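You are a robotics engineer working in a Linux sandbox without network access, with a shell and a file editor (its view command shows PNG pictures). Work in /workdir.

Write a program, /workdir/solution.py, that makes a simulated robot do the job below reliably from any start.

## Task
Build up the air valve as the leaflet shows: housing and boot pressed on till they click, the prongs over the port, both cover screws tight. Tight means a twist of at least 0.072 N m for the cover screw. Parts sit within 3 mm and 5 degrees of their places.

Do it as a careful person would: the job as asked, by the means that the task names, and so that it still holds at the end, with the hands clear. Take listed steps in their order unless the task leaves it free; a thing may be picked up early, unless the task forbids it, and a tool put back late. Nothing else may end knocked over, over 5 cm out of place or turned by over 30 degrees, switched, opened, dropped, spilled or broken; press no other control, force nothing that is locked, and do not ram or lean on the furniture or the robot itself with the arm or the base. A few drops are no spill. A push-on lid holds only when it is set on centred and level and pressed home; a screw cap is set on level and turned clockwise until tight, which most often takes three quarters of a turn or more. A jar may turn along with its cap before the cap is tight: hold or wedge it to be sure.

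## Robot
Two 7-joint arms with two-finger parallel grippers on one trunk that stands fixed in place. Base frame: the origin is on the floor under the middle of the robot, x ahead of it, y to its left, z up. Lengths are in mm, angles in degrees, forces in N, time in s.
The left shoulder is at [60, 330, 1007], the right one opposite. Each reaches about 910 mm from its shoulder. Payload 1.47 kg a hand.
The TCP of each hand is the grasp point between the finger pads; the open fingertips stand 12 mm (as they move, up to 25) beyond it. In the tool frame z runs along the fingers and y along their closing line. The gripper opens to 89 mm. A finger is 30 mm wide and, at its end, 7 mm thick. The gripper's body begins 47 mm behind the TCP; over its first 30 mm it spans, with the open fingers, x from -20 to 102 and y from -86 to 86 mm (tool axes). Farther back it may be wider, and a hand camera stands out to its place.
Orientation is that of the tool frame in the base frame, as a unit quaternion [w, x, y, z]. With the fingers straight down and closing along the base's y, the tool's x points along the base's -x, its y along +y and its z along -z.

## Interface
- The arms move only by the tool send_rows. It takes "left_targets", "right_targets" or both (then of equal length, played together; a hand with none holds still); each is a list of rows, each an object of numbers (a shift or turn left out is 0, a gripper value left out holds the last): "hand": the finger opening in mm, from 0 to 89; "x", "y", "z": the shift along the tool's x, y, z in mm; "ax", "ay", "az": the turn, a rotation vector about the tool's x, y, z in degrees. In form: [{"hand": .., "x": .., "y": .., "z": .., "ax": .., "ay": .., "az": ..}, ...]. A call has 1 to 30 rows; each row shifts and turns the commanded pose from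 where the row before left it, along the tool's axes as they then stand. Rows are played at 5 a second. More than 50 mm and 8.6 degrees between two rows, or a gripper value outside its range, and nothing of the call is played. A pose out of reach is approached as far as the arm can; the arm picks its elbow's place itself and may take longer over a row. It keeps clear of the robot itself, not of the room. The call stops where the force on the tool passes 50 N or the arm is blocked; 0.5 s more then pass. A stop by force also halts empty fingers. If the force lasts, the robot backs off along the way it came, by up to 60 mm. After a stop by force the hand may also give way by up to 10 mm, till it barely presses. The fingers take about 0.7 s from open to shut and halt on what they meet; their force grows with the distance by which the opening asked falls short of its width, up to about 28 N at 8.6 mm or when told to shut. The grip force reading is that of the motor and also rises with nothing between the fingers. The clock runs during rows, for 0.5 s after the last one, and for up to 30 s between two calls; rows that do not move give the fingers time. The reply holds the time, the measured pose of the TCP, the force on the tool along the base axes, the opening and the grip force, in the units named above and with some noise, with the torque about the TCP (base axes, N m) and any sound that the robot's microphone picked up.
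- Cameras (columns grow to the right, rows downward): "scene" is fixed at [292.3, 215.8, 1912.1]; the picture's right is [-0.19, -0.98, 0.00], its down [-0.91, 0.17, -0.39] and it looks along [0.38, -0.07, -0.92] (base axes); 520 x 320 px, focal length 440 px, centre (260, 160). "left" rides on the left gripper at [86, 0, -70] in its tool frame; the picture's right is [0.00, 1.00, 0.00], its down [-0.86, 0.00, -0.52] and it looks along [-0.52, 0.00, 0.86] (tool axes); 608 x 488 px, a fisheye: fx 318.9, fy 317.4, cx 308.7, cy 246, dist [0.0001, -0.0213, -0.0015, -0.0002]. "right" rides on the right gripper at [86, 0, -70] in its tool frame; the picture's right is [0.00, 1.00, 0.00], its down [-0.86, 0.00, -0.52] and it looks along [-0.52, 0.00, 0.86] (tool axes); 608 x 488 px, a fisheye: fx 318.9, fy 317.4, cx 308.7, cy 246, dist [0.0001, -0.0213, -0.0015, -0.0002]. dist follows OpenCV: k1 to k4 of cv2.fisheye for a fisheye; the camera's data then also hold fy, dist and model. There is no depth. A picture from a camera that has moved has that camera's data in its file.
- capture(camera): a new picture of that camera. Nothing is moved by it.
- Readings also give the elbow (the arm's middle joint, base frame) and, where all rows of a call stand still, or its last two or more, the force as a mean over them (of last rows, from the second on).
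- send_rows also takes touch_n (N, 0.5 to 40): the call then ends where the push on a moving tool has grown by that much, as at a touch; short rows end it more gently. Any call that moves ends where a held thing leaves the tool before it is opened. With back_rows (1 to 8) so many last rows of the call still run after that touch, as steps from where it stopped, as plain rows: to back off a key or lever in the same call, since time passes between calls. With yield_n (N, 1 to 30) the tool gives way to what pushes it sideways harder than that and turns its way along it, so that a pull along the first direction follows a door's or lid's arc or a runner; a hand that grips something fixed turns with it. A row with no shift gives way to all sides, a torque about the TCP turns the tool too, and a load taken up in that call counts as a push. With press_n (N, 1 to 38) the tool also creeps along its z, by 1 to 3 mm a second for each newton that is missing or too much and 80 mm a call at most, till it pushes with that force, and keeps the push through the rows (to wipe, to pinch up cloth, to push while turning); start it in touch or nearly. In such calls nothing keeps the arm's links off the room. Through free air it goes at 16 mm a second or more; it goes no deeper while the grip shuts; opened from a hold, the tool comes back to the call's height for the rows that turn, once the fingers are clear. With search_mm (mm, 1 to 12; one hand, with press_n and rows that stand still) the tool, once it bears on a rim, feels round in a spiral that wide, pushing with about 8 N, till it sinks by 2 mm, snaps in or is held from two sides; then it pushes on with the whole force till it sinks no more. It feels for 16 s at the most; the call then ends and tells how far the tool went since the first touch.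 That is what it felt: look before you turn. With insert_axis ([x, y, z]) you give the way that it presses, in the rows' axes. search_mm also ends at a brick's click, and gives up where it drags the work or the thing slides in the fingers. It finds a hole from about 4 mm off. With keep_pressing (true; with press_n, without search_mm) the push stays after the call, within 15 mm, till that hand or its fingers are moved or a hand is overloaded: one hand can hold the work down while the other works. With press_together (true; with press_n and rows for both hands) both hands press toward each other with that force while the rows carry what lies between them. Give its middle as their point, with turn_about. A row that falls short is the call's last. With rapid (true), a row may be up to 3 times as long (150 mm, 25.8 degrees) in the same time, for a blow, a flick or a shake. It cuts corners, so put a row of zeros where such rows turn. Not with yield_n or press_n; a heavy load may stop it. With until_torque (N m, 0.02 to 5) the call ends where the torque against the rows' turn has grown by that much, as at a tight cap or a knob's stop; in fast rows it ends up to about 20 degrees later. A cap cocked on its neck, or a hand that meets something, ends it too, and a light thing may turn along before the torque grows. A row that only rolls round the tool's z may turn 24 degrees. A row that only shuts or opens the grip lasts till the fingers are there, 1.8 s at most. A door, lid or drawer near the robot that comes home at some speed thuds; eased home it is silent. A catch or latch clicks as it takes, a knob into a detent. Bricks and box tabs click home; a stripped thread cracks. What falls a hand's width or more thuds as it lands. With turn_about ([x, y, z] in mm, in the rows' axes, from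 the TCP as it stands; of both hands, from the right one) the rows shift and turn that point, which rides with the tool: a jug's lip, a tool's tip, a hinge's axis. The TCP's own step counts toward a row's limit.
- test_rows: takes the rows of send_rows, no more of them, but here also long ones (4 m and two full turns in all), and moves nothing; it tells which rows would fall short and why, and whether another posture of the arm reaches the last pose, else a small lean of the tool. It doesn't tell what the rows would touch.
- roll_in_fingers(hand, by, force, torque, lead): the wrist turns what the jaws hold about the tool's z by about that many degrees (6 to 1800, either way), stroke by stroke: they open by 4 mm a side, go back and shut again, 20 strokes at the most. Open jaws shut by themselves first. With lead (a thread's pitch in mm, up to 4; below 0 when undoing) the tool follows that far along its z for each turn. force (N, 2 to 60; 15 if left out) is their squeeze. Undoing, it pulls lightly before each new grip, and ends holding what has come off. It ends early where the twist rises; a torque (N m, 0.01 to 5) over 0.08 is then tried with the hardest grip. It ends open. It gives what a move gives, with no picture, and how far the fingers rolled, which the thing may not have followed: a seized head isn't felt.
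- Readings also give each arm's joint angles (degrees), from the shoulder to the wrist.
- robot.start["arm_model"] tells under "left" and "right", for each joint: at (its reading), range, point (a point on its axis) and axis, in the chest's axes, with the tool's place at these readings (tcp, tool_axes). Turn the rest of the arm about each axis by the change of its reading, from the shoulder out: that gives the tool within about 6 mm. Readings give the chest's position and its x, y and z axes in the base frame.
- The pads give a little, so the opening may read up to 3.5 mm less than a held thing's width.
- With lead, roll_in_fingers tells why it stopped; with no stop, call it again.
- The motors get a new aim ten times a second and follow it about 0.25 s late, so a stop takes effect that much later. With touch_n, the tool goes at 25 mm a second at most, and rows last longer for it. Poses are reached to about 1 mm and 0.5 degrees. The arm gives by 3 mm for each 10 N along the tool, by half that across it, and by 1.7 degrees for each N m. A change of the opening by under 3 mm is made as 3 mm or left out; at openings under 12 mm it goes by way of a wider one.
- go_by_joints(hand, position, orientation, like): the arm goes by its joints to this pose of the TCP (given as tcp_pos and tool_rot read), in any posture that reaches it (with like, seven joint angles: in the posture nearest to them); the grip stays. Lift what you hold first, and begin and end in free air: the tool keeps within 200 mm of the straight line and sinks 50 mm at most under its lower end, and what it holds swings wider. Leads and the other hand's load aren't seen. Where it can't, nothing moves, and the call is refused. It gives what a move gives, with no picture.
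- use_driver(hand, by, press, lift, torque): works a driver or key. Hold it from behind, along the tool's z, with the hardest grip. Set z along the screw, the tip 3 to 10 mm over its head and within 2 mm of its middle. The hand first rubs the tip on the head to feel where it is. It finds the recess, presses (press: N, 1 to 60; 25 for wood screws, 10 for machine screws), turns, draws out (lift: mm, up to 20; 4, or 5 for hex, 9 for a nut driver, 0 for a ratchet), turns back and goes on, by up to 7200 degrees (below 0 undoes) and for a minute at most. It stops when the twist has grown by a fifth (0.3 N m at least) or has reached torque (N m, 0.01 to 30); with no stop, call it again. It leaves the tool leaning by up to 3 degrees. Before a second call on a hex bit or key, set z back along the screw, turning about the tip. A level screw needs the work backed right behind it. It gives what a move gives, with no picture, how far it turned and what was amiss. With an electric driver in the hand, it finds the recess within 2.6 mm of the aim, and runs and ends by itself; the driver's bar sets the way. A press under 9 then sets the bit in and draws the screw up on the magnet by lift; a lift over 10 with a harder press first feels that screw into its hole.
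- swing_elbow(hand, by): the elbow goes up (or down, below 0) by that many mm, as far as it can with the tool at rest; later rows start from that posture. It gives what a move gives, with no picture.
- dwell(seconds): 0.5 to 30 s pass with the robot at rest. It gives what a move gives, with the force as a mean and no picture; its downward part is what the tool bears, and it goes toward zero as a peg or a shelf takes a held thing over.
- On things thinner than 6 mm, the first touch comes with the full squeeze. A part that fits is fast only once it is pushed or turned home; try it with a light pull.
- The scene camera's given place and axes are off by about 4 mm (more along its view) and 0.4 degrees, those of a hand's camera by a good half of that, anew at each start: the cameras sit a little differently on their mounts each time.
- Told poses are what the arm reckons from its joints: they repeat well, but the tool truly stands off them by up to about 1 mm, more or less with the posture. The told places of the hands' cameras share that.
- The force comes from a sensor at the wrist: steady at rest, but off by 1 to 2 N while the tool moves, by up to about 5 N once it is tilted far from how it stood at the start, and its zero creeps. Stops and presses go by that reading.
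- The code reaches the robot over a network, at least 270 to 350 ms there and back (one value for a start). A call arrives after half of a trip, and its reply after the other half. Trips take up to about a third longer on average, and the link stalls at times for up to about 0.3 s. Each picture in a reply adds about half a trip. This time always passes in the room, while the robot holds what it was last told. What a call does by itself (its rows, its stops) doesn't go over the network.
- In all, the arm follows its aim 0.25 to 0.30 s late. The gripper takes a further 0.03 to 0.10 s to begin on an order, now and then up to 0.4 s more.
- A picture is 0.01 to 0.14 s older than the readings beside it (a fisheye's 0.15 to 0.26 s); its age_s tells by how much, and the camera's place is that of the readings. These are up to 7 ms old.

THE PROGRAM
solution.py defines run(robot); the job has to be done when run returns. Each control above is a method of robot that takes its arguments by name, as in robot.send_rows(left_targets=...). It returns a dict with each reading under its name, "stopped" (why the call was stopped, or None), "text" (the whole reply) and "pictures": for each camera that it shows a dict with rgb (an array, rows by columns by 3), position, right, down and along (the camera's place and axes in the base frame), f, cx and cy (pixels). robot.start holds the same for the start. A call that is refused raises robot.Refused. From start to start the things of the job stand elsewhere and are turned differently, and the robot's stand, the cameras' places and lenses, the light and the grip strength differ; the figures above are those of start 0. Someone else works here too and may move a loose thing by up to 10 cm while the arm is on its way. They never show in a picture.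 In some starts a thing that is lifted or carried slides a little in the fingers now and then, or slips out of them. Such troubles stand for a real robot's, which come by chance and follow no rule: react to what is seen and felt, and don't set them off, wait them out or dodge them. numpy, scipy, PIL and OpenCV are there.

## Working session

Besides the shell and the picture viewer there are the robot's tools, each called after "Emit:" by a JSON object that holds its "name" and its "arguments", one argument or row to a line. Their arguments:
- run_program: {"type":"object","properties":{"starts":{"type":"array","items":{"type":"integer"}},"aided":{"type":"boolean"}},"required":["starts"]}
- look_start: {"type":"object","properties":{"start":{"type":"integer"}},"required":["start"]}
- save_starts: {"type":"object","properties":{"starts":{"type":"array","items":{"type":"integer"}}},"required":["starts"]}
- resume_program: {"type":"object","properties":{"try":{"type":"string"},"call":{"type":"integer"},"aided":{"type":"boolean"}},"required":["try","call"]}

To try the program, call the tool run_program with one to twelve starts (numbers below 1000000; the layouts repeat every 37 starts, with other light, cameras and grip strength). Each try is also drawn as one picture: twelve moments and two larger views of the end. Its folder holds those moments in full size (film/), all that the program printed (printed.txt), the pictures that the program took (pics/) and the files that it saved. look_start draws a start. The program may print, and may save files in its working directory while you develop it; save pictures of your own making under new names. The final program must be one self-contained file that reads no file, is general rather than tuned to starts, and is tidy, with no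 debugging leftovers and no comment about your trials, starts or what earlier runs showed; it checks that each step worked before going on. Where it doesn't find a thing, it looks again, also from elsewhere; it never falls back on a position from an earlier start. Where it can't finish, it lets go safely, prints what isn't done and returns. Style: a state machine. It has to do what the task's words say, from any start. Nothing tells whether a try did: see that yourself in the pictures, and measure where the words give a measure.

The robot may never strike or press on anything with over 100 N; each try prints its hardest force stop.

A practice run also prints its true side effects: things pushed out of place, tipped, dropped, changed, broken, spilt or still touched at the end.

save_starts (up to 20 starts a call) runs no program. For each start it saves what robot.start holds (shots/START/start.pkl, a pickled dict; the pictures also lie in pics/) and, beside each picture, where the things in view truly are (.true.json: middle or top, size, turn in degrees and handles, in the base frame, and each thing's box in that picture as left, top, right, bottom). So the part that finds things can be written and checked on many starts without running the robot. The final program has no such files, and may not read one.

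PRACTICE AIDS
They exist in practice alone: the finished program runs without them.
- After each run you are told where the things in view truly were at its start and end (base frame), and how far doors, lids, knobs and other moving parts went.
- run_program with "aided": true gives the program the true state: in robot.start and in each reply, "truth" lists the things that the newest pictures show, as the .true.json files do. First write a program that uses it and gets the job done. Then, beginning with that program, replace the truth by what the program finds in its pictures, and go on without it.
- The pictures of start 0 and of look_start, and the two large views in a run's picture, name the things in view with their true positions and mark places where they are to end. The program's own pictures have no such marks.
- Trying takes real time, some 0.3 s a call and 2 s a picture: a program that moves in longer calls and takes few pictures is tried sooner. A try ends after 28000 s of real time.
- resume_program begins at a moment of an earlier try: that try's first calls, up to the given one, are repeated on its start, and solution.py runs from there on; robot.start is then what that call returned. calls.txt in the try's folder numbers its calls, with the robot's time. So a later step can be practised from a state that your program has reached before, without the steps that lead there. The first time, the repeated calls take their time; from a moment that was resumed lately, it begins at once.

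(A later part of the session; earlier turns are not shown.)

```bash
cd /workdir; cat src/g_plan.py src/b3_parts.py
```

```text
# ------------------------------------------------------------------------------------ planning

CAMERA_PLACE = np.array([86.0, 0.0, -70.0])
BACK_OF_HAND = [(-27, 27, -51, 51, -100, -82), (-32, 32, -50, 50, -122, -100),
                (-38, 38, -48, 48, -150, -122), (-42, 42, -42, 42, -285, -150),
                (-58, 0, -13, 13, -126, -82), (45, 110, -20, 20, -125, -50)]
UNDERSIDE = 48 * unit(lattice([-1, -0.4, 0.4, 1], [-1, -0.4, 0.4, 1], [-0.7]))      # of a link
ABOVE_LOOSE_THINGS = 835.0


@functools.cache
def hand_points(gap):
    """Points close together on the fingers, and far apart on the rest of the hand."""
    boxes = np.vstack([gripper_boxes(gap), BACK_OF_HAND])
    fingers = boxes[:, 5] > -5
    return (np.vstack([box_points(box, 2.5, edges_only=True) for box in boxes[fingers]]),
            np.vstack([box_points(box, 12) for box in boxes[~fingers]]))


@functools.cache
def hand_corners(gap):
    boxes = [*gripper_boxes(gap), *BACK_OF_HAND]
    return np.vstack([box_points(box + np.array([1, -1, 0, 0, 1, -1]), 50) for box in boxes])


def lowest_finger(tool, gap):
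    return apply(tool, hand_points(round(gap))[0])[:, 2].min()


def forearm_clearance(arm, relief, tools):
    """How far the wrist and the forearm stay above everything at these poses."""
    back, wrist, forearm = arm.wrist(tools)
    spine = [(back + wrist) / 2] + [wrist - along * forearm for along in range(0, 200, 45)]
    points = np.stack(spine, -2)[..., None, :] + UNDERSIDE
    return (points[..., 2] - relief.height(points, 16)).min((-1, -2))


def crowding(relief, tools, gaps, sink):
    """How tight it is for the hand at these poses; infinite where it runs into something."""
    cost = np.zeros(len(tools))
    for kind, margin, penalty in ((0, 0, np.inf), (1, 1, np.inf), (0, 1, 5.0), (1, 3, 5.0),
                                  (0, 3, 1.5), (0, 6, 0.5), (1, 6, 2.0), (1, 16, 1.0)):
        points = np.vstack([hand_points(round(gap))[kind] for gap in gaps])
        left = np.flatnonzero(np.isfinite(cost))
        cost[left[relief.clearance(tools[left], points, margin) < 3 * kind - sink]] += penalty
    return cost


def cheapest(arm, relief, tools, costs, gaps, rise, sink):
    """The index and the whole cost of the best of the tool poses; the arm can also rise there."""
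    best, order = (None, np.inf), np.flatnonzero(tools[:, 2, 2] < 0.1)
    order = order[relief.clearance(tools[order], hand_corners(round(max(gaps))), 0) > -sink]
    if not len(order):
        return best
    costs = (np.zeros(len(tools)) + costs)[order] + arm.effort_of_lift(tools[order], rise)
    costs[forearm_clearance(arm, relief, tools[order]) < 8] = np.inf
    for batch in np.array_split(np.argsort(costs), 1 + len(costs) // 12):
        batch = batch[costs[batch] < best[1]]
        if not len(batch):
            break
        total = costs[batch] + crowding(relief, tools[order[batch]], gaps, sink)
        if total.min() < best[1]:
            best = (order[batch[total.argmin()]], total.min())
    return best


def turns_from(tools, other):
    """By how many degrees each of the poses is turned against the other."""
    trace = np.sum(tools[:, :3, :3] * other[:3, :3], (1, 2))
    return np.degrees(np.arccos(np.clip((trace - 1) / 2, -1, 1)))


def flipped(shape):
    return pose(shape.height * UP, turn([180, 0, 0]))


def spun(place, step):
    """The pose turned about its own axis, in steps that begin with its y axis level."""
    level = bearing(np.cross(place[2, :3], UP)) if tilt_of(place) % 180 > 1 else 0
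    return np.array([place @ pose(rotation=turn((spin + level + 90) * UP))
                     for spin in range(0, 360, step)])


@dataclass
class Plan:
    """How a part gets from where it lies to its seat, or to a better place to take it from."""
    arm: Arm
    site: Site | Pinch
    hold: np.ndarray            # the part's pose in the tool's frame
    cost: float
    pick: np.ndarray = None     # the tool's pose at the grasp
    opening: float = 0.0
    goal: np.ndarray = None     # the part's pose when it is let go
    final: bool = False

    @property
    def target(self):
        return self.goal @ inverse(self.hold)

    @property
    def holding(self):
        """Whether the closed fingers still have the part between them."""
        site = self.site
        least, most = (site.ask + 1, site.width + 10) if isinstance(site, Pinch) else (
            site.ask - 1 if site.ask else site.width - 4.5, site.width + 3)
        return least < self.arm.gap < most and not self.arm.dropped


def best_of(plans, complete, within=-0.2):
    """The plans completed, the cheapest first; those much dearer than that one are left out."""
    done, least = [], np.inf
    for plan in sorted(filter(None, plans), key=lambda plan: plan.cost):
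        if plan.cost > least + within:
            break
        if plan := complete(plan):
            done.append(plan)
            least = min(least, plan.cost)
    return sorted(done, key=lambda plan: plan.cost)


class Planner:
    """Chooses arm, grasp and goal for a part, against a relief of everything else."""

    DEAD_END = 30.0     # the cost of a resting place from which the part cannot be fitted at once

    def __init__(self, part, seat, relief, arms):
        self.part, self.seat, self.relief, self.arms = part, seat, relief, arms
        self.grasps = [Plan(arm, site, inverse(tool), min(rank, 2 + rank / 3) + cost)
                       for rank, site in enumerate(part.sites)
                       for tool, cost in site.tools(part.shape) for arm in arms]

    def poses_like(self, place, step=10):
        """All poses of the part that look the same as this one."""
        return spun(place, step) if self.part.shape.round else place[None]

    def starts(self, place, skews=()):
        """The poses that the part can be taken to have, once the pads have closed on it."""
        poses, centre = self.poses_like(place), apply(place, self.part.shape.centre)
        if skews:
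            return np.array([turned(start, skew * UP, centre)
                             for start in poses if abs(start[2, 1]) < 0.2 for skew in skews])
        return np.vstack([poses, poses @ flipped(self.part.shape)] if self.part.reversible
                         else [poses])

    def taking(self, plan, starts):
        """The plan, completed with the best way to take the part; None if there is none."""
        tools, width, best = starts @ inverse(plan.hold), plan.site.width, None
        costs = sum(3 * np.clip(1 - turns_from(tools, failed) / 50, 0, 1)
                    for failed in self.part.shunned)
        for room, least, penalty in ((1.5, 12, 5), (5, 14, 0), (2.6, 14, 2)):
            opening = max(width + 2 * room, least)
            index, cost = cheapest(plan.arm, self.relief, tools, plan.cost + costs + penalty,
                                   (width, opening), 12, 1.0)
            if index is not None and (not best or cost < best.cost):
                best = replace(plan, pick=tools[index], opening=opening, cost=cost)
            if not best or best.cost < plan.cost + 2:
                break
        return best

    def toward(self, plan, goals, costs, rise, sink):
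        """The plan, completed with the best of the goals; None if the hand can take none."""
        index, cost = cheapest(plan.arm, self.relief, goals @ inverse(plan.hold), plan.cost + costs,
                               (plan.site.width + 2,), rise, sink)
        return None if index is None else replace(plan, goal=goals[index], cost=cost)

    def to_seat(self, plan, near=None):
        """The plan, completed with the seat; with `near`, the tool stays close to that pose."""
        goals = self.poses_like(self.seat, 5)
        costs = 0.0 if near is None else turns_from(goals @ inverse(plan.hold), near) / 10
        plan = self.toward(plan, goals, costs, self.part.lead_in, self.part.leeway - 0.5)
        return plan and replace(plan, final=True)

    def fittings(self):
        return [self.to_seat(plan) for plan in self.grasps if isinstance(plan.site, Site)]

    def direct(self, place):
        """The best plan that takes the part from this place straight to its seat."""
        taking = functools.partial(self.taking, starts=self.starts(place))
        return next(iter(best_of(self.fittings, taking)), None)

    def rests(self):
        """Poses in which to let the part go on a free spot, and what fitting it then costs."""
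        shape, goals, costs = self.part.shape, [], []
        yaws = [0] if shape.round else range(0, 360, 20)
        for rank, spot in enumerate(self.relief.free_spots(min(shape.radius, 36) + 3, 5)):
            onward = {}
            for tilt in set(self.part.rests.values()):
                plans = [self.direct(shifted(s, spot)) for s in stances(shape, [tilt], yaws, 20)]
                dear = [plan.cost if plan else self.DEAD_END for plan in plans]
                onward[tilt] = ndimage.uniform_filter1d(np.array(dear), 3, mode="wrap")
            for tilt, rest in self.part.rests.items():
                for stance, cost in zip(stances(shape, [tilt], yaws, 20),
                                        itertools.cycle(onward[rest])):
                    place = shifted(stance, spot)
                    if self.relief.clearance(place, shape.skin, 5) > -1:
                        goals.append(self.poses_like(place, 10 if rest == 0 else 90))
                        costs += [cost + 0.5 * rank + abs(tilt - rest) / 8] * len(goals[-1])
        return np.vstack(goals or [np.zeros((0, 4, 4))]), np.array(costs)

    def to_rest(self, plan):
        """The plan, completed with a free spot to put the part down on."""
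        goals, costs = self.rests
        nearness = np.linalg.norm((goals - plan.pick @ plan.hold)[:, :2, 3], axis=1) < 50
        return self.toward(plan, goals, costs + 10 * nearness * (costs >= self.DEAD_END), 15, 1.0)

    def relay(self):
        """The best plan that takes the part to a free spot."""
        starts = {site: self.starts(self.part.place, site.skews) for site in self.part.sites}
        takings = best_of(self.grasps, lambda plan: self.taking(plan, starts[plan.site]), 5)
        return next(iter(best_of(takings, self.to_rest)), None)

    def plan(self, dearest=9.0):
        """A plan straight to the seat or, where that is awkward, one by way of a free spot."""
        direct = self.direct(self.part.place)
        if direct and direct.cost < dearest:
            return direct
        relay = self.relay()
        return relay if relay and (not direct or relay.cost < direct.cost - 1) else direct

    def press(self):
        """The arm and the tool's pose with which the fingertips bear on the part at its seat."""
        top = apply(self.part.place, self.part.shape.height * UP)
        seats = self.poses_like(pose([*top[:2], self.seat[2, 3]], self.seat))
        options = [(cost + effort, arm, tool)
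                   for grasp, cost in self.part.press.tools(self.part.shape)
                   for arm in self.arms
                   for tool, effort in zip(seats @ grasp, arm.effort_of_lift(seats @ grasp, 8))]
        return min(options, key=lambda option: option[0])[1:]


def lookouts(arm, relief, points, count):
    """Tool poses from which the arm's camera sees the points well, from different sides."""
    centre = points.mean(0)
    outward, tools, costs = arm.outward(centre), [], []
    for distance, lean, twist in itertools.product((75, 105, 135, 175), (0, 10, 20, 30, 40),
                                                   range(-120, 121, 20)):
        along = turn(lean * np.cross(outward, UP)) @ -UP
        tools.append(pose(centre - distance * along,
                          tool_rotation(along, bearing(outward) + twist)))
        costs.append(distance / 40)
    tools = np.array(tools)
    costs = costs + arm.effort(tools)
    fingers, rest = hand_points(round(OPEN))
    costs[relief.clearance(tools, np.vstack([fingers[::3], rest]), 16) < 12] = np.inf
    eyes = tools[:, :3, :3] @ CAMERA_PLACE + tools[:, :3, 3]
    for i in np.flatnonzero(np.isfinite(costs)):
        costs[i] += 6 * relief.hides(points, eyes[i]).mean()
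    sights, chosen = unit(eyes - centre), []
    while len(chosen) < count and np.isfinite(costs.min()):
        best = costs.argmin()
        chosen.append(tools[best])
        costs += 4 * np.clip(1 - angles(sights, sights[best]) / 42, 0, 1)
        costs += abs(arm.twist(tools) - arm.twist(tools[best])) / 200
    return chosen


def route(arm, relief, goal, gap, load):
    """Poses over the hand and over the goal between which it and its load clear everything."""
    points = np.vstack([load, *(group[::2] for opening in {round(arm.gap), round(gap)}
                                for group in hand_points(opening))])
    ends, distance = np.array([arm.aim, goal]), np.linalg.norm((goal - arm.aim)[:2, 3])
    small = distance < 12 and turns_from(ends, goal)[0] < 12
    margin, needed = (1, min(3, relief.clearance(ends, points, 1).min() - 1)) if small else (10, 9)
    lowest = ends[:, 2, 3].min()
    if distance > 50:
        lowest = max(lowest, ABOVE_LOOSE_THINGS - (ends[:, 2, :3] @ points.T).min())
    for height in np.arange(lowest, lowest + 350, 20):
        up, over = (arm.leaned(raised(end, max(height - end[2, 3], 0)), -1.0) for end in ends)
        across = [arm.leaned(tool, -2.0) for tool in (up, *arm.path(up, over, 14))]
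        if relief.clearance(np.array(across), points, margin).min() >= needed:
            return up, over
    raise Trouble("no free way was found")

# --------------------------------------------------------------------------------------- parts

TIP_GAPS, TIP_LENGTHS = [0, 12, 30, 50, 70, 89], [25.1, 25.8, 25.6, 23.5, 19.5, 12.8]
SCREW_LIES = 80.7           # its tilt on a level surface


def tip_length(gap):
    """How far the fingertips stand beyond the TCP."""
    return float(np.interp(gap, TIP_GAPS, TIP_LENGTHS))


@dataclass(frozen=True)
class Site:
    """A place where the pads can close on a part to fit it, in the part's frame."""
    width: float
    low: float                  # the height that the lowest corner of the pads comes down to
    leans: tuple = (0, 5, 10, 16, 23, 32, 45)       # of the fingers to the part's axis
    offset: tuple = (0, 0)      # for a wall: where it is
    bearings: tuple = ()        # of the pads' faces, where only certain ones will do
    ask: float = 0.0            # the opening asked for; soft parts are not squeezed fully
    skews = ()

    def tools(self, shape):
        """The tool's poses in the part's frame, each with a cost."""
        directions = self.bearings or ([0] if shape.round else range(0, 360, 15))
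        for (order, lean), direction, side in itertools.product(enumerate(self.leans), directions,
                                                                (1, -1)):
            if side > 0 or lean:
                out = heading(direction)
                across = np.cross(UP, out)
                axes = turn(-side * lean * across) @ np.column_stack([out, -across, -UP])
                lead = np.interp(lean, [0, 10, 45], [-13, -6, 0])
                corner = np.append(self.offset, self.low + 3) + side * lead * out
                yield (pose(corner - axes @ [-13 * side, 0, tip_length(self.width) - 3], axes),
                       0.2 * order + 0.3 * (side < 0))


@dataclass(frozen=True)
class Pinch:
    """A point on a part's axis by which it can be moved to a better place, from any side."""
    width: float
    height: float
    depth: float                # how far the pads reach beyond that point
    ask: float = 0.0
    skews: tuple = ()           # a lying screw may be taken askew: the pads turn it as they close

    def tools(self, shape):
        corners = [(side * (16 - inset), cost) for side in (1, -1)
                   for inset, cost in ((self.depth, 0.3), (0.4 * self.depth, 4))]
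        for lean, (across, cost) in itertools.product(range(-180, 180, 5), [(0, 0), *corners]):
            axes = turn([0, lean, 0])
            spot = [across, 0, tip_length(self.width) - self.depth]
            yield pose(self.height * UP - axes @ spot, axes), cost


@dataclass(eq=False)
class Part:
    """A thing on the bench: how it looks, how it is held, and how it goes into the valve."""
    name: str
    shape: Shape
    colours: tuple
    tilts: tuple                # those at which it may be found
    sharpness: float            # how well its outline shows when it is where the fit says
    solidity: float             # the share of its silhouette that has its colours
    sites: tuple = ()           # of Site and Pinch, the best first
    seat: tuple = (0, 0, 0)     # its foot in the finished valve, in the flange's frame
    leeway: float = 2.0         # how far above its seat it may be let go
    lead_in: float = 25.0       # how far above its seat it begins to meet things
    rests: dict = field(default_factory=lambda: {0: 0})     # tilt when put down: tilt at rest
    reversible: bool = False
    snug: bool = False          # it may need a firm push and some feeling round to go in
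    press: Site = None          # where the fingertips press it on till it clicks
    place: np.ndarray = None    # where it was last seen
    fitted: bool = False
    fast: bool = False          # heard to click, or felt to be tight
    presses: int = 0
    setbacks: int = 0
    ruled_out: list = field(default_factory=list)       # spots where it turned out not to be
    shunned: list = field(default_factory=list)         # tool poses of grasps that failed

    @property
    def cloud(self):
        return apply(self.place, self.shape.skin)


STANDS_OR_LIES = {0: 0, 14: 0, 90: 90}


def screw(hole):
    askew = [Pinch(width, height, 2.8, skews=(*skews, *(-skew for skew in skews)))
             for width, height, skews in ((9.5, 15.5, (4, 8)), (12, 15, (12, 16, 20)),
                                          (16, 14, (25, 30, 35, 40)), (9.5, 8, (4, 8, 12)),
                                          (18.5, 12, (45, 50, 55, 60, 65)),
                                          (19.5, 9, (70, 75, 80, 85, 90)))]
    return Part("cover screw", SCREW, ("steel",), (0, 25, SCREW_LIES, 180), 0.36, 0.55,
                (Site(8.4, 12.3, (SCREW_LIES, 0, 10, 20, 35, 50, 65)), Pinch(8.4, 16, 3.2),
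                 Pinch(3.8, 8, 2.6), *askew),
                (*hole, 46.4), 2.1, 14, dict.fromkeys((SCREW_LIES, 60, 100, 120), SCREW_LIES))


def parts_in_order():
    """The parts in the order of the leaflet."""
    slight = (0, 5, 10, 16, 23)
    walls = [Site(width, 43.5, (0, 12, 20, 28, 36), tuple(radius * heading(at)[:2]),
                  (at + 90, at + 270))
             for at, radius, width in ((180, 34, 13.6), (221, 34, 13.6), (139, 34, 13.6),
                                       (35, 35.3, 16.2), (-35, 35.3, 16.2))]
    return [
        Part("inlet spring", INLET_SPRING, ("green",), (0, 25, 90), 0.42, 0.8,
             (Site(24.6, 21, (42, 50)), Pinch(24.6, 16, 7)),
             (0, 0, -41.5), 18.0, 46, STANDS_OR_LIES, reversible=True),
        Part("inlet poppet", POPPET, ("rubber", "brass"), (0, 30, 65, 125), 0.55, 0.7,
             (Site(12, 24, (10, 0, 20, 30)), Pinch(12, 29, 5)),
             (0, 0, -25.5), 4.0, 30),
        Part("fibre gasket", GASKET, ("red",), (0, 12), 0.55, 0.7,
             (Site(63.9, -2, slight), Site(63.9, 0.2, (0, 5))),
             (0, 0, 0.3), 3.5, 8, reversible=True),
        Part("piston housing", HOUSING, ("steel",), (0, 12, 24), 0.5, 0.75,
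             (Site(13.6, 42.4, (0, 6, 12), (-34, 0), (90, 270)),
              Site(21.8, 42.4, (0, 6, 12), (38.1, 0), (90, 270)), *walls),
             (0, 0, -4.5), 2.4, 24, press=Site(76, HOUSING.height, slight, bearings=(0, 180))),
        Part("piston spring", PISTON_SPRING, ("red",), (0, 25, 90), 0.42, 0.8,
             (Site(29.9, 23, (5, 0, 10, 16)), Site(29.9, 26, (10, 16)), Pinch(29.9, 19, 7)),
             (0, 0, -7.5), 17.0, 62, STANDS_OR_LIES, reversible=True, snug=True),
        Part("valve piston", PISTON, ("steel",), (0, 30), 0.6, 0.8,
             (Site(14, 33, (5, 0, 10, 16, 23, 32)),), (0, 0, 15.5), 4.5, 40),
        Part("rubber buffer", BUFFER, ("rubber",), (0, 25, 90), 0.65, 0.8,
             (Site(33, 3, ask=29), Pinch(33, 6.5, 5, ask=29)),
             (0, 0, 39.5), 9.0, 27, {0: 0, 25: 0}, reversible=True, snug=True),
        Part("thrust ring", RING, ("brass",), (0, 15), 0.6, 0.8,
             (Site(38, -1.5, slight), Site(38, 0.5, (0, 5, 10))),
             (0, 0, 53.5), 3.5, 13, reversible=True),
        Part("top cover", COVER, ("brown",), (0, 13), 0.47, 0.8,
             (Site(51.3, 10.5, slight),), (0, 0, 46.5), 2.2, 20),
        *map(screw, SCREW_HOLES),
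        Part("plunger", PLUNGER, ("steel",), (0, 90), 0.35, 0.4,
             (Site(11.5, 24), Site(11.5, 20, (50, 60, 70, 80, 90)), Pinch(11.5, 18, 4)),
             (0, 0, 61.3), 5.0, 21, {90: 90}, reversible=True, snug=True),
        Part("dust boot", BOOT, ("rubber",), (0, 30, 90, 125, 180), 0.55, 0.8,
             (Site(31, 2.5, ask=28), Site(31, 1, (50, 60, 70, 80, 90), ask=28),
              Pinch(31, 5.5, 4.5, ask=28)),
             (0, 0, 68.4), 4.5, 35, {0: 0, 30: 0, 90: 90, 125: 125}, snug=True,
             press=Site(15, BOOT.height, slight))]


def screwdriver():
    return Part("screwdriver", DRIVER, ("brass", "rubber"), (86,), 0.45, 0.6)
```

```bash
cd /workdir; cat src/d_arm.py; cat dev/t_verify2.py; cat dev/lib.py
```

```text
# ------------------------------------------------------------------------------------ the arms

FINGERS_DOWN = np.diag([1.0, -1.0, -1.0])       # the camera is on the side away from the robot
UPPER_ARM, FOREARM, FOREARM_BEND, ARM_LENGTH = 297.7, 351.1, 12.75, 646.0
WRIST_BACK, WRIST_SIDE = 246.7, 76.0
ELBOW_UP = [0, -10, 0, 100, 0, 100, 0]
OPEN = 89.0
GIVE = 0.3          # mm for each newton along the tool


def dot(a, b):
    return np.sum(a * b, -1, keepdims=True)


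def angles(a, b):
    return np.degrees(np.arccos(np.clip(dot(a, b)[..., 0], -1, 1)))


def tool_rotation(direction, twist):
    """Fingers along `direction`, rolled by `twist` from the posture with the camera outward."""
    return swing(-UP, direction) @ turn(twist * UP) @ FINGERS_DOWN


def twist_of(tools):
    across, along = tools[..., :3, 0], tools[..., :3, 2]
    level = across + across[..., 2:] * (along - UP) / (1.0001 - along[..., 2:])
    return np.degrees(np.arctan2(level[..., 1], level[..., 0]))


class Arm:
    """One arm with its gripper and camera. `tool` is the measured pose, `aim` the commanded one."""

    def __init__(self, robot, name):
        self.robot, self.name = robot, name
        self.side = 1 if name == "left" else -1
        self.shoulder = (np.array(robot.start["chest position"])
                         + robot.start["arm_model"][name]["point"][1])
        self.home = pose([350, 480 * self.side, 1080], FINGERS_DOWN)
        self.mount, self.zoom = np.eye(4), 1.0      # corrections of the camera's told data
        self.dropped = False                        # since the fingers were last told to move
        self.read(robot.start)
        self.aim = self.tool

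    def read(self, reply):
        w, x, y, z = reply[f"{self.name}_tool_rot"]
        self.tool = pose(reply[f"{self.name}_tcp_pos"],
                         Rotation.from_quat([x, y, z, w]).as_matrix())
        self.gap = reply[f"{self.name}_finger_gap"]
        self.force = np.array(reply[f"{self.name}_ft_force"])
        self.reply = reply

    def outward(self, point):
        return unit((point - self.shoulder) * [1, 1, 0])

    def twist(self, tools):
        """The tool's roll against the posture with the camera straight outward."""
        outward = self.outward(tools[..., :3, 3])
        return wrap(twist_of(tools) - np.degrees(np.arctan2(outward[..., 1], outward[..., 0])))

    def wrist(self, tools):
        """For tool poses: the hand's root, the wrist joint, and the forearm's direction."""
        along, back = tools[..., :3, 2], tools[..., :3, 3] - WRIST_BACK * tools[..., :3, 2]
        side = -self.outward(back)
        for _ in range(3):
            wrist = back + WRIST_SIDE * side
            stretch = np.linalg.norm(wrist - self.shoulder, axis=-1, keepdims=True)
            cosine = (stretch ** 2 + FOREARM ** 2 - UPPER_ARM ** 2) / (2 * stretch * FOREARM)
            pitch = (np.arcsin((wrist - self.shoulder)[..., 2:] / stretch)
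                     - np.arccos(np.clip(cosine, -1, 1)) - np.radians(FOREARM_BEND))
            forearm = np.cos(pitch) * self.outward(wrist) + np.sin(pitch) * UP
            side = -unit(forearm - dot(forearm, along) * along)
        return back, wrist, forearm

    def posture(self, tools):
        """For tool poses: how much farther the arm could stretch, and its three wrist angles."""
        along, (_, wrist, forearm) = tools[..., :3, 2], self.wrist(tools)
        ahead = unit(forearm - dot(forearm, along) * along)
        below = forearm[..., 2:] * self.outward(wrist) - dot(forearm, self.outward(wrist)) * UP
        return (ARM_LENGTH - np.linalg.norm(wrist - self.shoulder, axis=-1),
                angles(unit(along - dot(along, forearm) * forearm), below),
                angles(forearm, along), angles(tools[..., :3, 0], ahead))

    def effort(self, tools):
        """How awkward tool poses are for this arm; infinite where it cannot take them."""
        slack, roll, bend, spin = self.posture(tools)
        possible = ((slack > 1) & (roll < 130) & (bend > 18) & (bend < 150) & (spin < 158)
                    & (abs(self.twist(tools)) < 162))
        effort = ((spin / 130) ** 2 + (roll / 110) ** 2 + np.clip(1 - slack / 12, 0, 1)
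                  + np.clip(2 - bend / 18, 0, 1) + (angles(tools[..., :3, 2], -UP) / 50) ** 2)
        return np.where(possible, effort, np.inf)

    def effort_of_lift(self, tools, by):
        """The effort at these poses or that much higher, whichever is the greater."""
        lift = np.array([np.zeros((4, 4)), pose(by * UP) - np.eye(4)])
        return self.effort(tools + lift[:, None]).max(0)

    def leaned(self, tool, slack=0.0):
        """The pose, leaned outward about the fingertips as far as the arm's length asks."""
        tips = apply(tool, [0, 0, 25])
        axis = np.cross(self.outward(tips), UP)
        for lean in range(70):
            candidate = turned(tool, lean * axis, tips)
            if self.posture(candidate)[0] >= slack:
                return candidate
        raise Trouble("a place is out of reach")

    def path(self, start, goal, step):
        """Poses from the start to the goal, on a way that keeps the last joint off its stop."""
        first, last = (np.r_[end[:3, 3], turn_of(swing(-UP, end[:3, 2])),
                             bearing(self.outward(end[:3, 3])) + self.twist(end)]
                       for end in (start, goal))
        change = last - first
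        count = max(np.linalg.norm(change[:3]) / step,
                    (np.linalg.norm(change[3:6]) + abs(change[6])) / 8)
        return [pose(between[:3], tool_rotation(turn(between[3:6]) @ -UP, between[6]))
                for between in np.linspace(first, last, int(np.ceil(count)) + 1)[1:-1]] + [goal]

    def play(self, poses, gap=None, gap_at=0, **options):
        """Runs through the poses; returns why the arm stopped early, or None."""
        rows, ends, last = [], [], self.aim
        for index, goal in enumerate(poses):
            change = inverse(last) @ goal
            count = int(max(np.linalg.norm(change[:3, 3]) / 49,
                            np.linalg.norm(turn_of(change)) / 8.5)) + 1
            for left in range(count, 0, -1):
                change = inverse(last) @ goal
                shift, rotation = change[:3, 3] / left, turn_of(change) / left
                rows.append(dict(zip(("x", "y", "z", "ax", "ay", "az"),
                                     map(float, (*shift, *rotation)))))
                last = last @ pose(shift, turn(rotation))
                ends.append(last)
                if gap is not None and index == gap_at and left == count:
                    rows[-1]["hand"] = float(np.clip(gap, 0, OPEN))
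        for first in range(0, len(rows), 30):
            reply = self.robot.send_rows(**{f"{self.name}_targets": rows[first:first + 30]},
                                         **options)
            self.read(reply)
            self.dropped = (self.dropped and gap is None) or "left the tool" in reply["text"]
            self.aim = ends[first:first + 30][-1]
            drift = inverse(self.aim) @ self.tool
            if reply["stopped"] or "press_n" in options or np.linalg.norm(drift[:3, 3]) > 3:
                self.aim = self.tool
            elif len(rows) > 1:
                self.aim = self.aim @ pose(0.25 * drift[:3, 3], turn(0.25 * turn_of(drift)))
            if reply["stopped"]:
                return reply["stopped"]
        return None

    def move(self, *goals, gap=None):
        """Moves through free air; the fingers take the opening on the way to the second goal."""
        legs = [[self.leaned(tool, -2.0) for tool in self.path(start, goal, 40)]
                for start, goal in zip([self.aim, *goals], goals)]
        poses = [tool for leg in legs for tool in (*leg, leg[-1])][:-1]
        stopped = self.play(poses, gap, len(legs[0]) if len(legs) > 1 else 0)
        if stopped:
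            raise Trouble(f"the {self.name} hand was stopped: {stopped}")
        if np.linalg.norm(self.tool[:3, 3] - poses[-1][:3, 3]) > 6:
            raise Trouble(f"the {self.name} hand fell short")

    def steady(self, goal, tolerance=0.35):
        """Comes down on the goal again till the hand stands exactly over it."""
        for _ in range(4):
            if np.linalg.norm((goal - self.tool)[:2, 3]) < tolerance:
                return
            self.move(raised(goal, 4), goal)

    def feel(self, goal, force=2.5, step=4.0):
        """Moves slowly towards the goal; tells whether something was touched on the way."""
        return bool(self.play(self.path(self.aim, goal, step), touch_n=force))

    def grip(self, gap):
        self.play([self.aim], gap)
        return self.gap

    def roll(self, by, step=8.0, **options):
        """Turns the hand about its own axis; returns why it stopped early, or None."""
        return self.play([self.aim @ pose(rotation=turn(share * UP))
                          for share in span(0, by, step)[1:]], **options)

    def unwind(self):
        """Brings the last joint to the middle of its range."""
        self.roll(sum(self.reply[f"{self.name} joints allow a turn about the tool's z of"]) / 2)

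    def roll_screw(self, by, torque):
        """Turns a screw between the pads, stroke by stroke; returns why it stopped, or None."""
        self.read(self.robot.roll_in_fingers(hand=self.name, by=by, lead=0.1, torque=torque))
        self.aim = self.tool
        return self.reply["stopped"]

    def rise(self, by, step=20.0):
        """Goes straight up, keeping its orientation as long as the arm's length allows."""
        stopped = self.play([self.leaned(raised(self.aim, height), -2.0)
                             for height in span(0, by, step)[1:]])
        if stopped:
            raise Trouble(f"the {self.name} hand was stopped: {stopped}")

    def push(self, force, lift=0.0, **options):
        """Pushes straight down, then backs off to `lift` above the place reached.

        Tells whether a click was heard.
        """
        self.play([self.aim] * 8, press_n=force, insert_axis=(-self.aim[2, :3]).tolist(), **options)
        clicked = any(sound in self.reply["text"] for sound in ("snap", "click"))
        height, give = self.tool[2, 3] + lift, GIVE * force
        for _ in range(4):
            self.play([raised(self.aim, height - self.tool[2, 3] + give)])
            if self.tool[2, 3] > height - 0.2:
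                break
            give = 0.0
        self.aim = self.tool
        return clicked

    def park(self):
        """Puts the hand aside, with the elbow up and the last joint in the middle of its range."""
        x, y, z, w = Rotation.from_matrix(self.home[:3, :3]).as_quat()
        try:
            self.read(self.robot.go_by_joints(hand=self.name, position=self.home[:3, 3].tolist(),
                                              orientation=[w, x, y, z], like=ELBOW_UP))
        except self.robot.Refused:
            return False
        self.aim = self.tool
        return True

    def look(self):
        self.play([self.aim])
        return View(self.robot.capture(camera=self.name)["pictures"][self.name], self)
exec(open('/workdir/dev/lib.py').read())
ims=[]
def test(run,i,missing=False):
    d=D.setdefault(run,None) or load_run(run);D[run]=d
    job=job_at(d,i);sc=job.scene;part=job.part;j=i
    if missing: j=max(k for k in range(i) if d['states'][k]['state']=='verify')
    S=[s for s in d['shots'] if s['state']==j];V=[classify(view_of(job,s),sc.board) for s in S]
    t0=time.time();pl=sc.on_valve(part,V);t=true_of(S[-1],part.name,sc.valve[:3,3])
    print(run,i,part.name,'MISSING' if missing else '',None if pl is None else (apply(pl,part.shape.centre)-sc.valve[:3,3],round(tilt_of(pl))),t and not missing and (t['centre']-sc.valve[:3,3],t['tilt']),f'{time.time()-t0:.0f}s',flush=True)
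    if not missing or pl is not None: ims.append(hcat([vcrop(v,sc.valve[:3,3]+50*UP,60,250,draw=[] if pl is None else [(part.shape,pl)],others=sc.assembly()) for v in V[:2]]))
D={}
if sys.argv[1]=='a':
    for i in (41,45,47): test('037_start3',i)
    test('037_start13',45)
else:
    for run in sys.argv[1:]:
        d=D[run]=load_run(run);seen=set()
        for i,st in enumerate(d['states']):
            if st['state']=='verify' and st['scene']['part'] not in seen:
                if seen: test(run,i,True)
                seen.add(st['scene']['part'])
if ims: cv2.imwrite(f'v/verify_{sys.argv[1]}.png',vcat([hcat(ims[i:i+2]) for i in range(0,len(ims),2)]))
import sys,pickle,time,glob,os
sys.path.insert(0,'/workdir/dev')
os.chdir('/workdir')
for _f in sorted(glob.glob('src/*.py')): exec(compile(open(_f).read(),_f,'exec'))
import vt
from vt import tile
np.set_printoptions(precision=2,suppress=True,linewidth=170)
class FakeArm:
    def __init__(s,name): s.name=name;s.mount=np.eye(4);s.zoom=1.0
def mkview(s,arms):
    a=arms[s['hand']];a.tool=s['tool'];a.gap=s['gap'];v=View(s['pic'],a);v.name=s.get('name');v.truth=s.get('truth');return v
def load(k,run='011'):
    d=pickle.load(open(f'runs/{run}_start{k}/data.pkl','rb'))
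    arms={n:FakeArm(n) for n in('left','right')}
    return [mkview(s,arms) for s in d['shots']],d['truth'],arms
def vcrop(v,c,half,n=300,gamma=.65,draw=(),others=()):
    cam=v.camera;c=np.array(c,float);a=unit(c-cam[:3,3]);r=unit(cam[:3,0]-a*(a@cam[:3,0]));d=np.cross(a,r)
    g=(np.arange(n)-n/2+.5)*2*half/n
    uv=v.project(c+g[None,:,None]*r+g[:,None,None]*d)
    im=cv2.remap(v.rgb,uv,None,cv2.INTER_CUBIC)[...,::-1];im=(255*(im/255.)**gamma).astype(np.uint8).copy()
    for sh,pl in draw:
        e=Edges(v,sh,pl,[o for o in list(others)+list(draw) if o[0] is not sh or o[1] is not pl],3);W=apply(pl,e.points)-cam[:3,3]
        if not len(W): continue
        q=e.match(pl,1.0)[2]
        W=W*(np.linalg.norm(c-cam[:3,3])/(W@a))[:,None]
        for w,s in zip(W,q):
            cv2.circle(im,(int((w@r/half/2*n+n/2-.5)*8),int((w@d/half/2*n+n/2-.5)*8)),7,(0,255,0) if s>.4 else (0,0,255),-1,cv2.LINE_AA,3)
    return im
def ortho(v,place,z,half,n,c=(0,0)):
    g=(np.arange(n)-n/2+.5)*2*half/n
    P=np.stack([c[0]-g[:,None]+0*g[None],c[1]-g[None]+0*g[:,None],z+0*g[None]*g[:,None]],-1)
    uv=v.project(apply(place,P));return cv2.remap(v.rgb,uv,None,cv2.INTER_CUBIC)[...,::-1].astype(np.float32),v.shows(uv)
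def gridded(im,half,step=10,gamma=.65,c=(0,0)):
    im=(255*(np.clip(im,0,255)/255.)**gamma).astype(np.uint8).copy();n=len(im)
    G=np.arange(-(half//step)*step,half+1,step)
    for a in G:
        for b in G: cv2.circle(im,(int((n/2-.5-b*n/2/half)*8),int((n/2-.5-a*n/2/half)*8)),8+8*int(a==0 or b==0),(0,255,0),-1,cv2.LINE_AA,3)
    return im
NAMES={'inlet spring':'INLET_SPRING','piston spring':'PISTON_SPRING','inlet poppet':'POPPET','fibre gasket':'GASKET','valve piston':'PISTON','rubber buffer':'BUFFER','thrust ring':'RING','plunger':'PLUNGER','dust boot':'BOOT','cover screw':'SCREW','piston housing':'HOUSING','top cover':'COVER'}
STARTS=(1,4,5,16,20,32)

def calibrated(k,run='011'):
    V,T,arms=load(k,run)
    B=np.array([t for t in T if t['name']=='valve board'][0]['centre'])
    pl,q=calibrate(FLANGE,pose(B+[5,0,97.5]),[v for v in V if v.name=='body'])
    return V,T,arms,pl,B
def pairs(V):
    L=[v for v in V if v.truth];return [(L[i].truth,L[i:i+2]) for i in range(0,len(L),2)]
def truth_guesses(t):
    sh=globals()[NAMES[t['name']]];out=[]
    for h in ([0] if t['tilt']==0 else range(0,360,30)):
        R=turn(heading(h)*t['tilt'])@turn(UP*(t['yaw']+90)*(not sh.round))
        out.append(pose(np.array(t['centre'])-R@sh.centre,R))
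    return sh,out
def truth_fit(t,vs):
    sh,G=truth_guesses(t)
    R=[fit(sh,g,vs,doubt=(3,3,3,1,1,5) if t['tilt']==0 else (3,3,3,15,15,15),blurs=BLURS[2:]) for g in G]
    p,q=max(R,key=lambda r:r[1].mean());return sh,p,q
def rzmap(items,rmax,z0,z1,res=.25,occl=True):
    rs=np.arange(res*4,rmax,res);zs=np.arange(z1,z0,-res);acc=np.zeros((len(zs),len(rs)));cnt=acc.copy()
    for v,sh,p in items:
        for th in np.arange(0,360,9):
            o=heading(th);P=rs[None,:,None]*o+zs[:,None,None]*UP
            W=apply(p,P);uv=v.project(W);t=unit(v.project(W+.3*(p[:3,:3]@np.cross(UP,o)))-uv);n=t[...,::-1]*[1,-1]
            dx,dy=[v.sample(s,uv,cv2.INTER_CUBIC) for s in v.slopes]
            g=np.linalg.norm(dx*n[...,:1]+dy*n[...,1:],axis=-1)/(v.sample(v.image,uv).mean(-1)+20)
            ok=v.shows(uv);acc+=np.sqrt(g)*ok;cnt+=ok
    return acc/np.maximum(cnt,1),rs,zs
def rzimg(m,rs,zs,sh,S=3):
    m=m-cv2.GaussianBlur(m,(0,0),8)*.7
    im=np.clip((m-np.percentile(m,5))/(m.max()-np.percentile(m,5)),0,1);im=cv2.applyColorMap((im*255).astype(np.uint8),cv2.COLORMAP_INFERNO)
    im=cv2.resize(im,None,fx=S,fy=S,interpolation=cv2.INTER_CUBIC);res=rs[1]-rs[0]
    f=lambda r,z:(int(((r-rs[0])/res+.5)*S),int(((zs[0]-z)/res+.5)*S))
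    if len(sh.profile): cv2.polylines(im,[np.array([f(*q) for q in sh.profile])],True,(0,255,0),1)
    for r in range(0,int(rs[-1]),5): cv2.putText(im,str(r),(f(r,0)[0],12),0,.4,(255,255,255));cv2.line(im,(f(r,0)[0],0),(f(r,0)[0],20),(255,255,255))
    for z in range(int(zs[-1])//5*5,int(zs[0]),5): cv2.putText(im,str(z),(0,f(0,z)[1]),0,.4,(255,255,255));cv2.line(im,(0,f(0,z)[1]),(20,f(0,z)[1]),(255,255,255))
    return im
def hcat(ims):
    H=max(i.shape[0] for i in ims);return np.hstack([np.pad(i,((0,H-i.shape[0]),(0,6),(0,0))) for i in ims])
def vcat(ims):
    H=max(i.shape[1] for i in ims);return np.vstack([np.pad(i,((0,6),(0,H-i.shape[1]),(0,0))) for i in ims])
def cached(k):
    D=pickle.load(open('dev/fits.pkl','rb'))[k];V,T,arms=load(k)
    for n,a in arms.items(): a.mount,a.zoom=D['arms'][n]
    return V,T,arms,D['valve'],D['B'],D['P']
def load_run(run):
    """states and views of a run made with the dev wrapper"""
    d=pickle.load(open(f'runs/{run}/data.pkl','rb'));pngs=sorted(glob.glob(f'runs/{run}/pics/*.png'),key=lambda f:int(os.path.basename(f).split('_')[0]))[-len(d['shots']):]
    for s,f in zip(d['shots'],pngs): s['png']=f
    return d
class FR:
    start=pickle.load(open('shots/0/start.pkl','rb'));Refused=RuntimeError
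def job_at(d,i):
    st=d['states'][i];job=Job(FR)
    for a,m in zip(job.arms,st['arms']): a.mount,a.zoom,a.aim=m;a.tool=a.aim
    job.arm=job.arms[st['arm']=='right']
    if st['scene']:
        sc=job.scene=Scene(st['scene']['valve']);sc.cloth=st['scene']['cloth']
        if st['scene'].get('leaflet') is not None: sc.leaflet=apply(st['scene']['leaflet'],LEAFLET_STAND)
        for t,x in zip(sc.things,st['scene']['things']): t.__dict__.update(x)
        job.part=sc.parts[st['scene']['part']] if st['scene'].get('part') is not None else sc.due()
    if st['plan']: job.plan=Plan(**dict(st['plan'],arm=job.arms[st['plan']['arm']=='right'],site=job.part.sites[st['plan']['site']] if isinstance(st['plan']['site'],int) else job.part.sites[0]))
    return job
def view_of(job,s):
    a=job.arms[s['hand']=='right'];a.tool,a.gap=s['tool'],s['gap'];v=View(dict(s['pic'],rgb=cv2.imread(s['png'])[...,::-1].copy()),a);v.truth=s['truth'];return v
def true_of(s,name,near):
    ts=[t for t in s['truth'] if t['name']==name];return min(ts,key=lambda t:np.linalg.norm(t['centre']-near)) if ts else None
```

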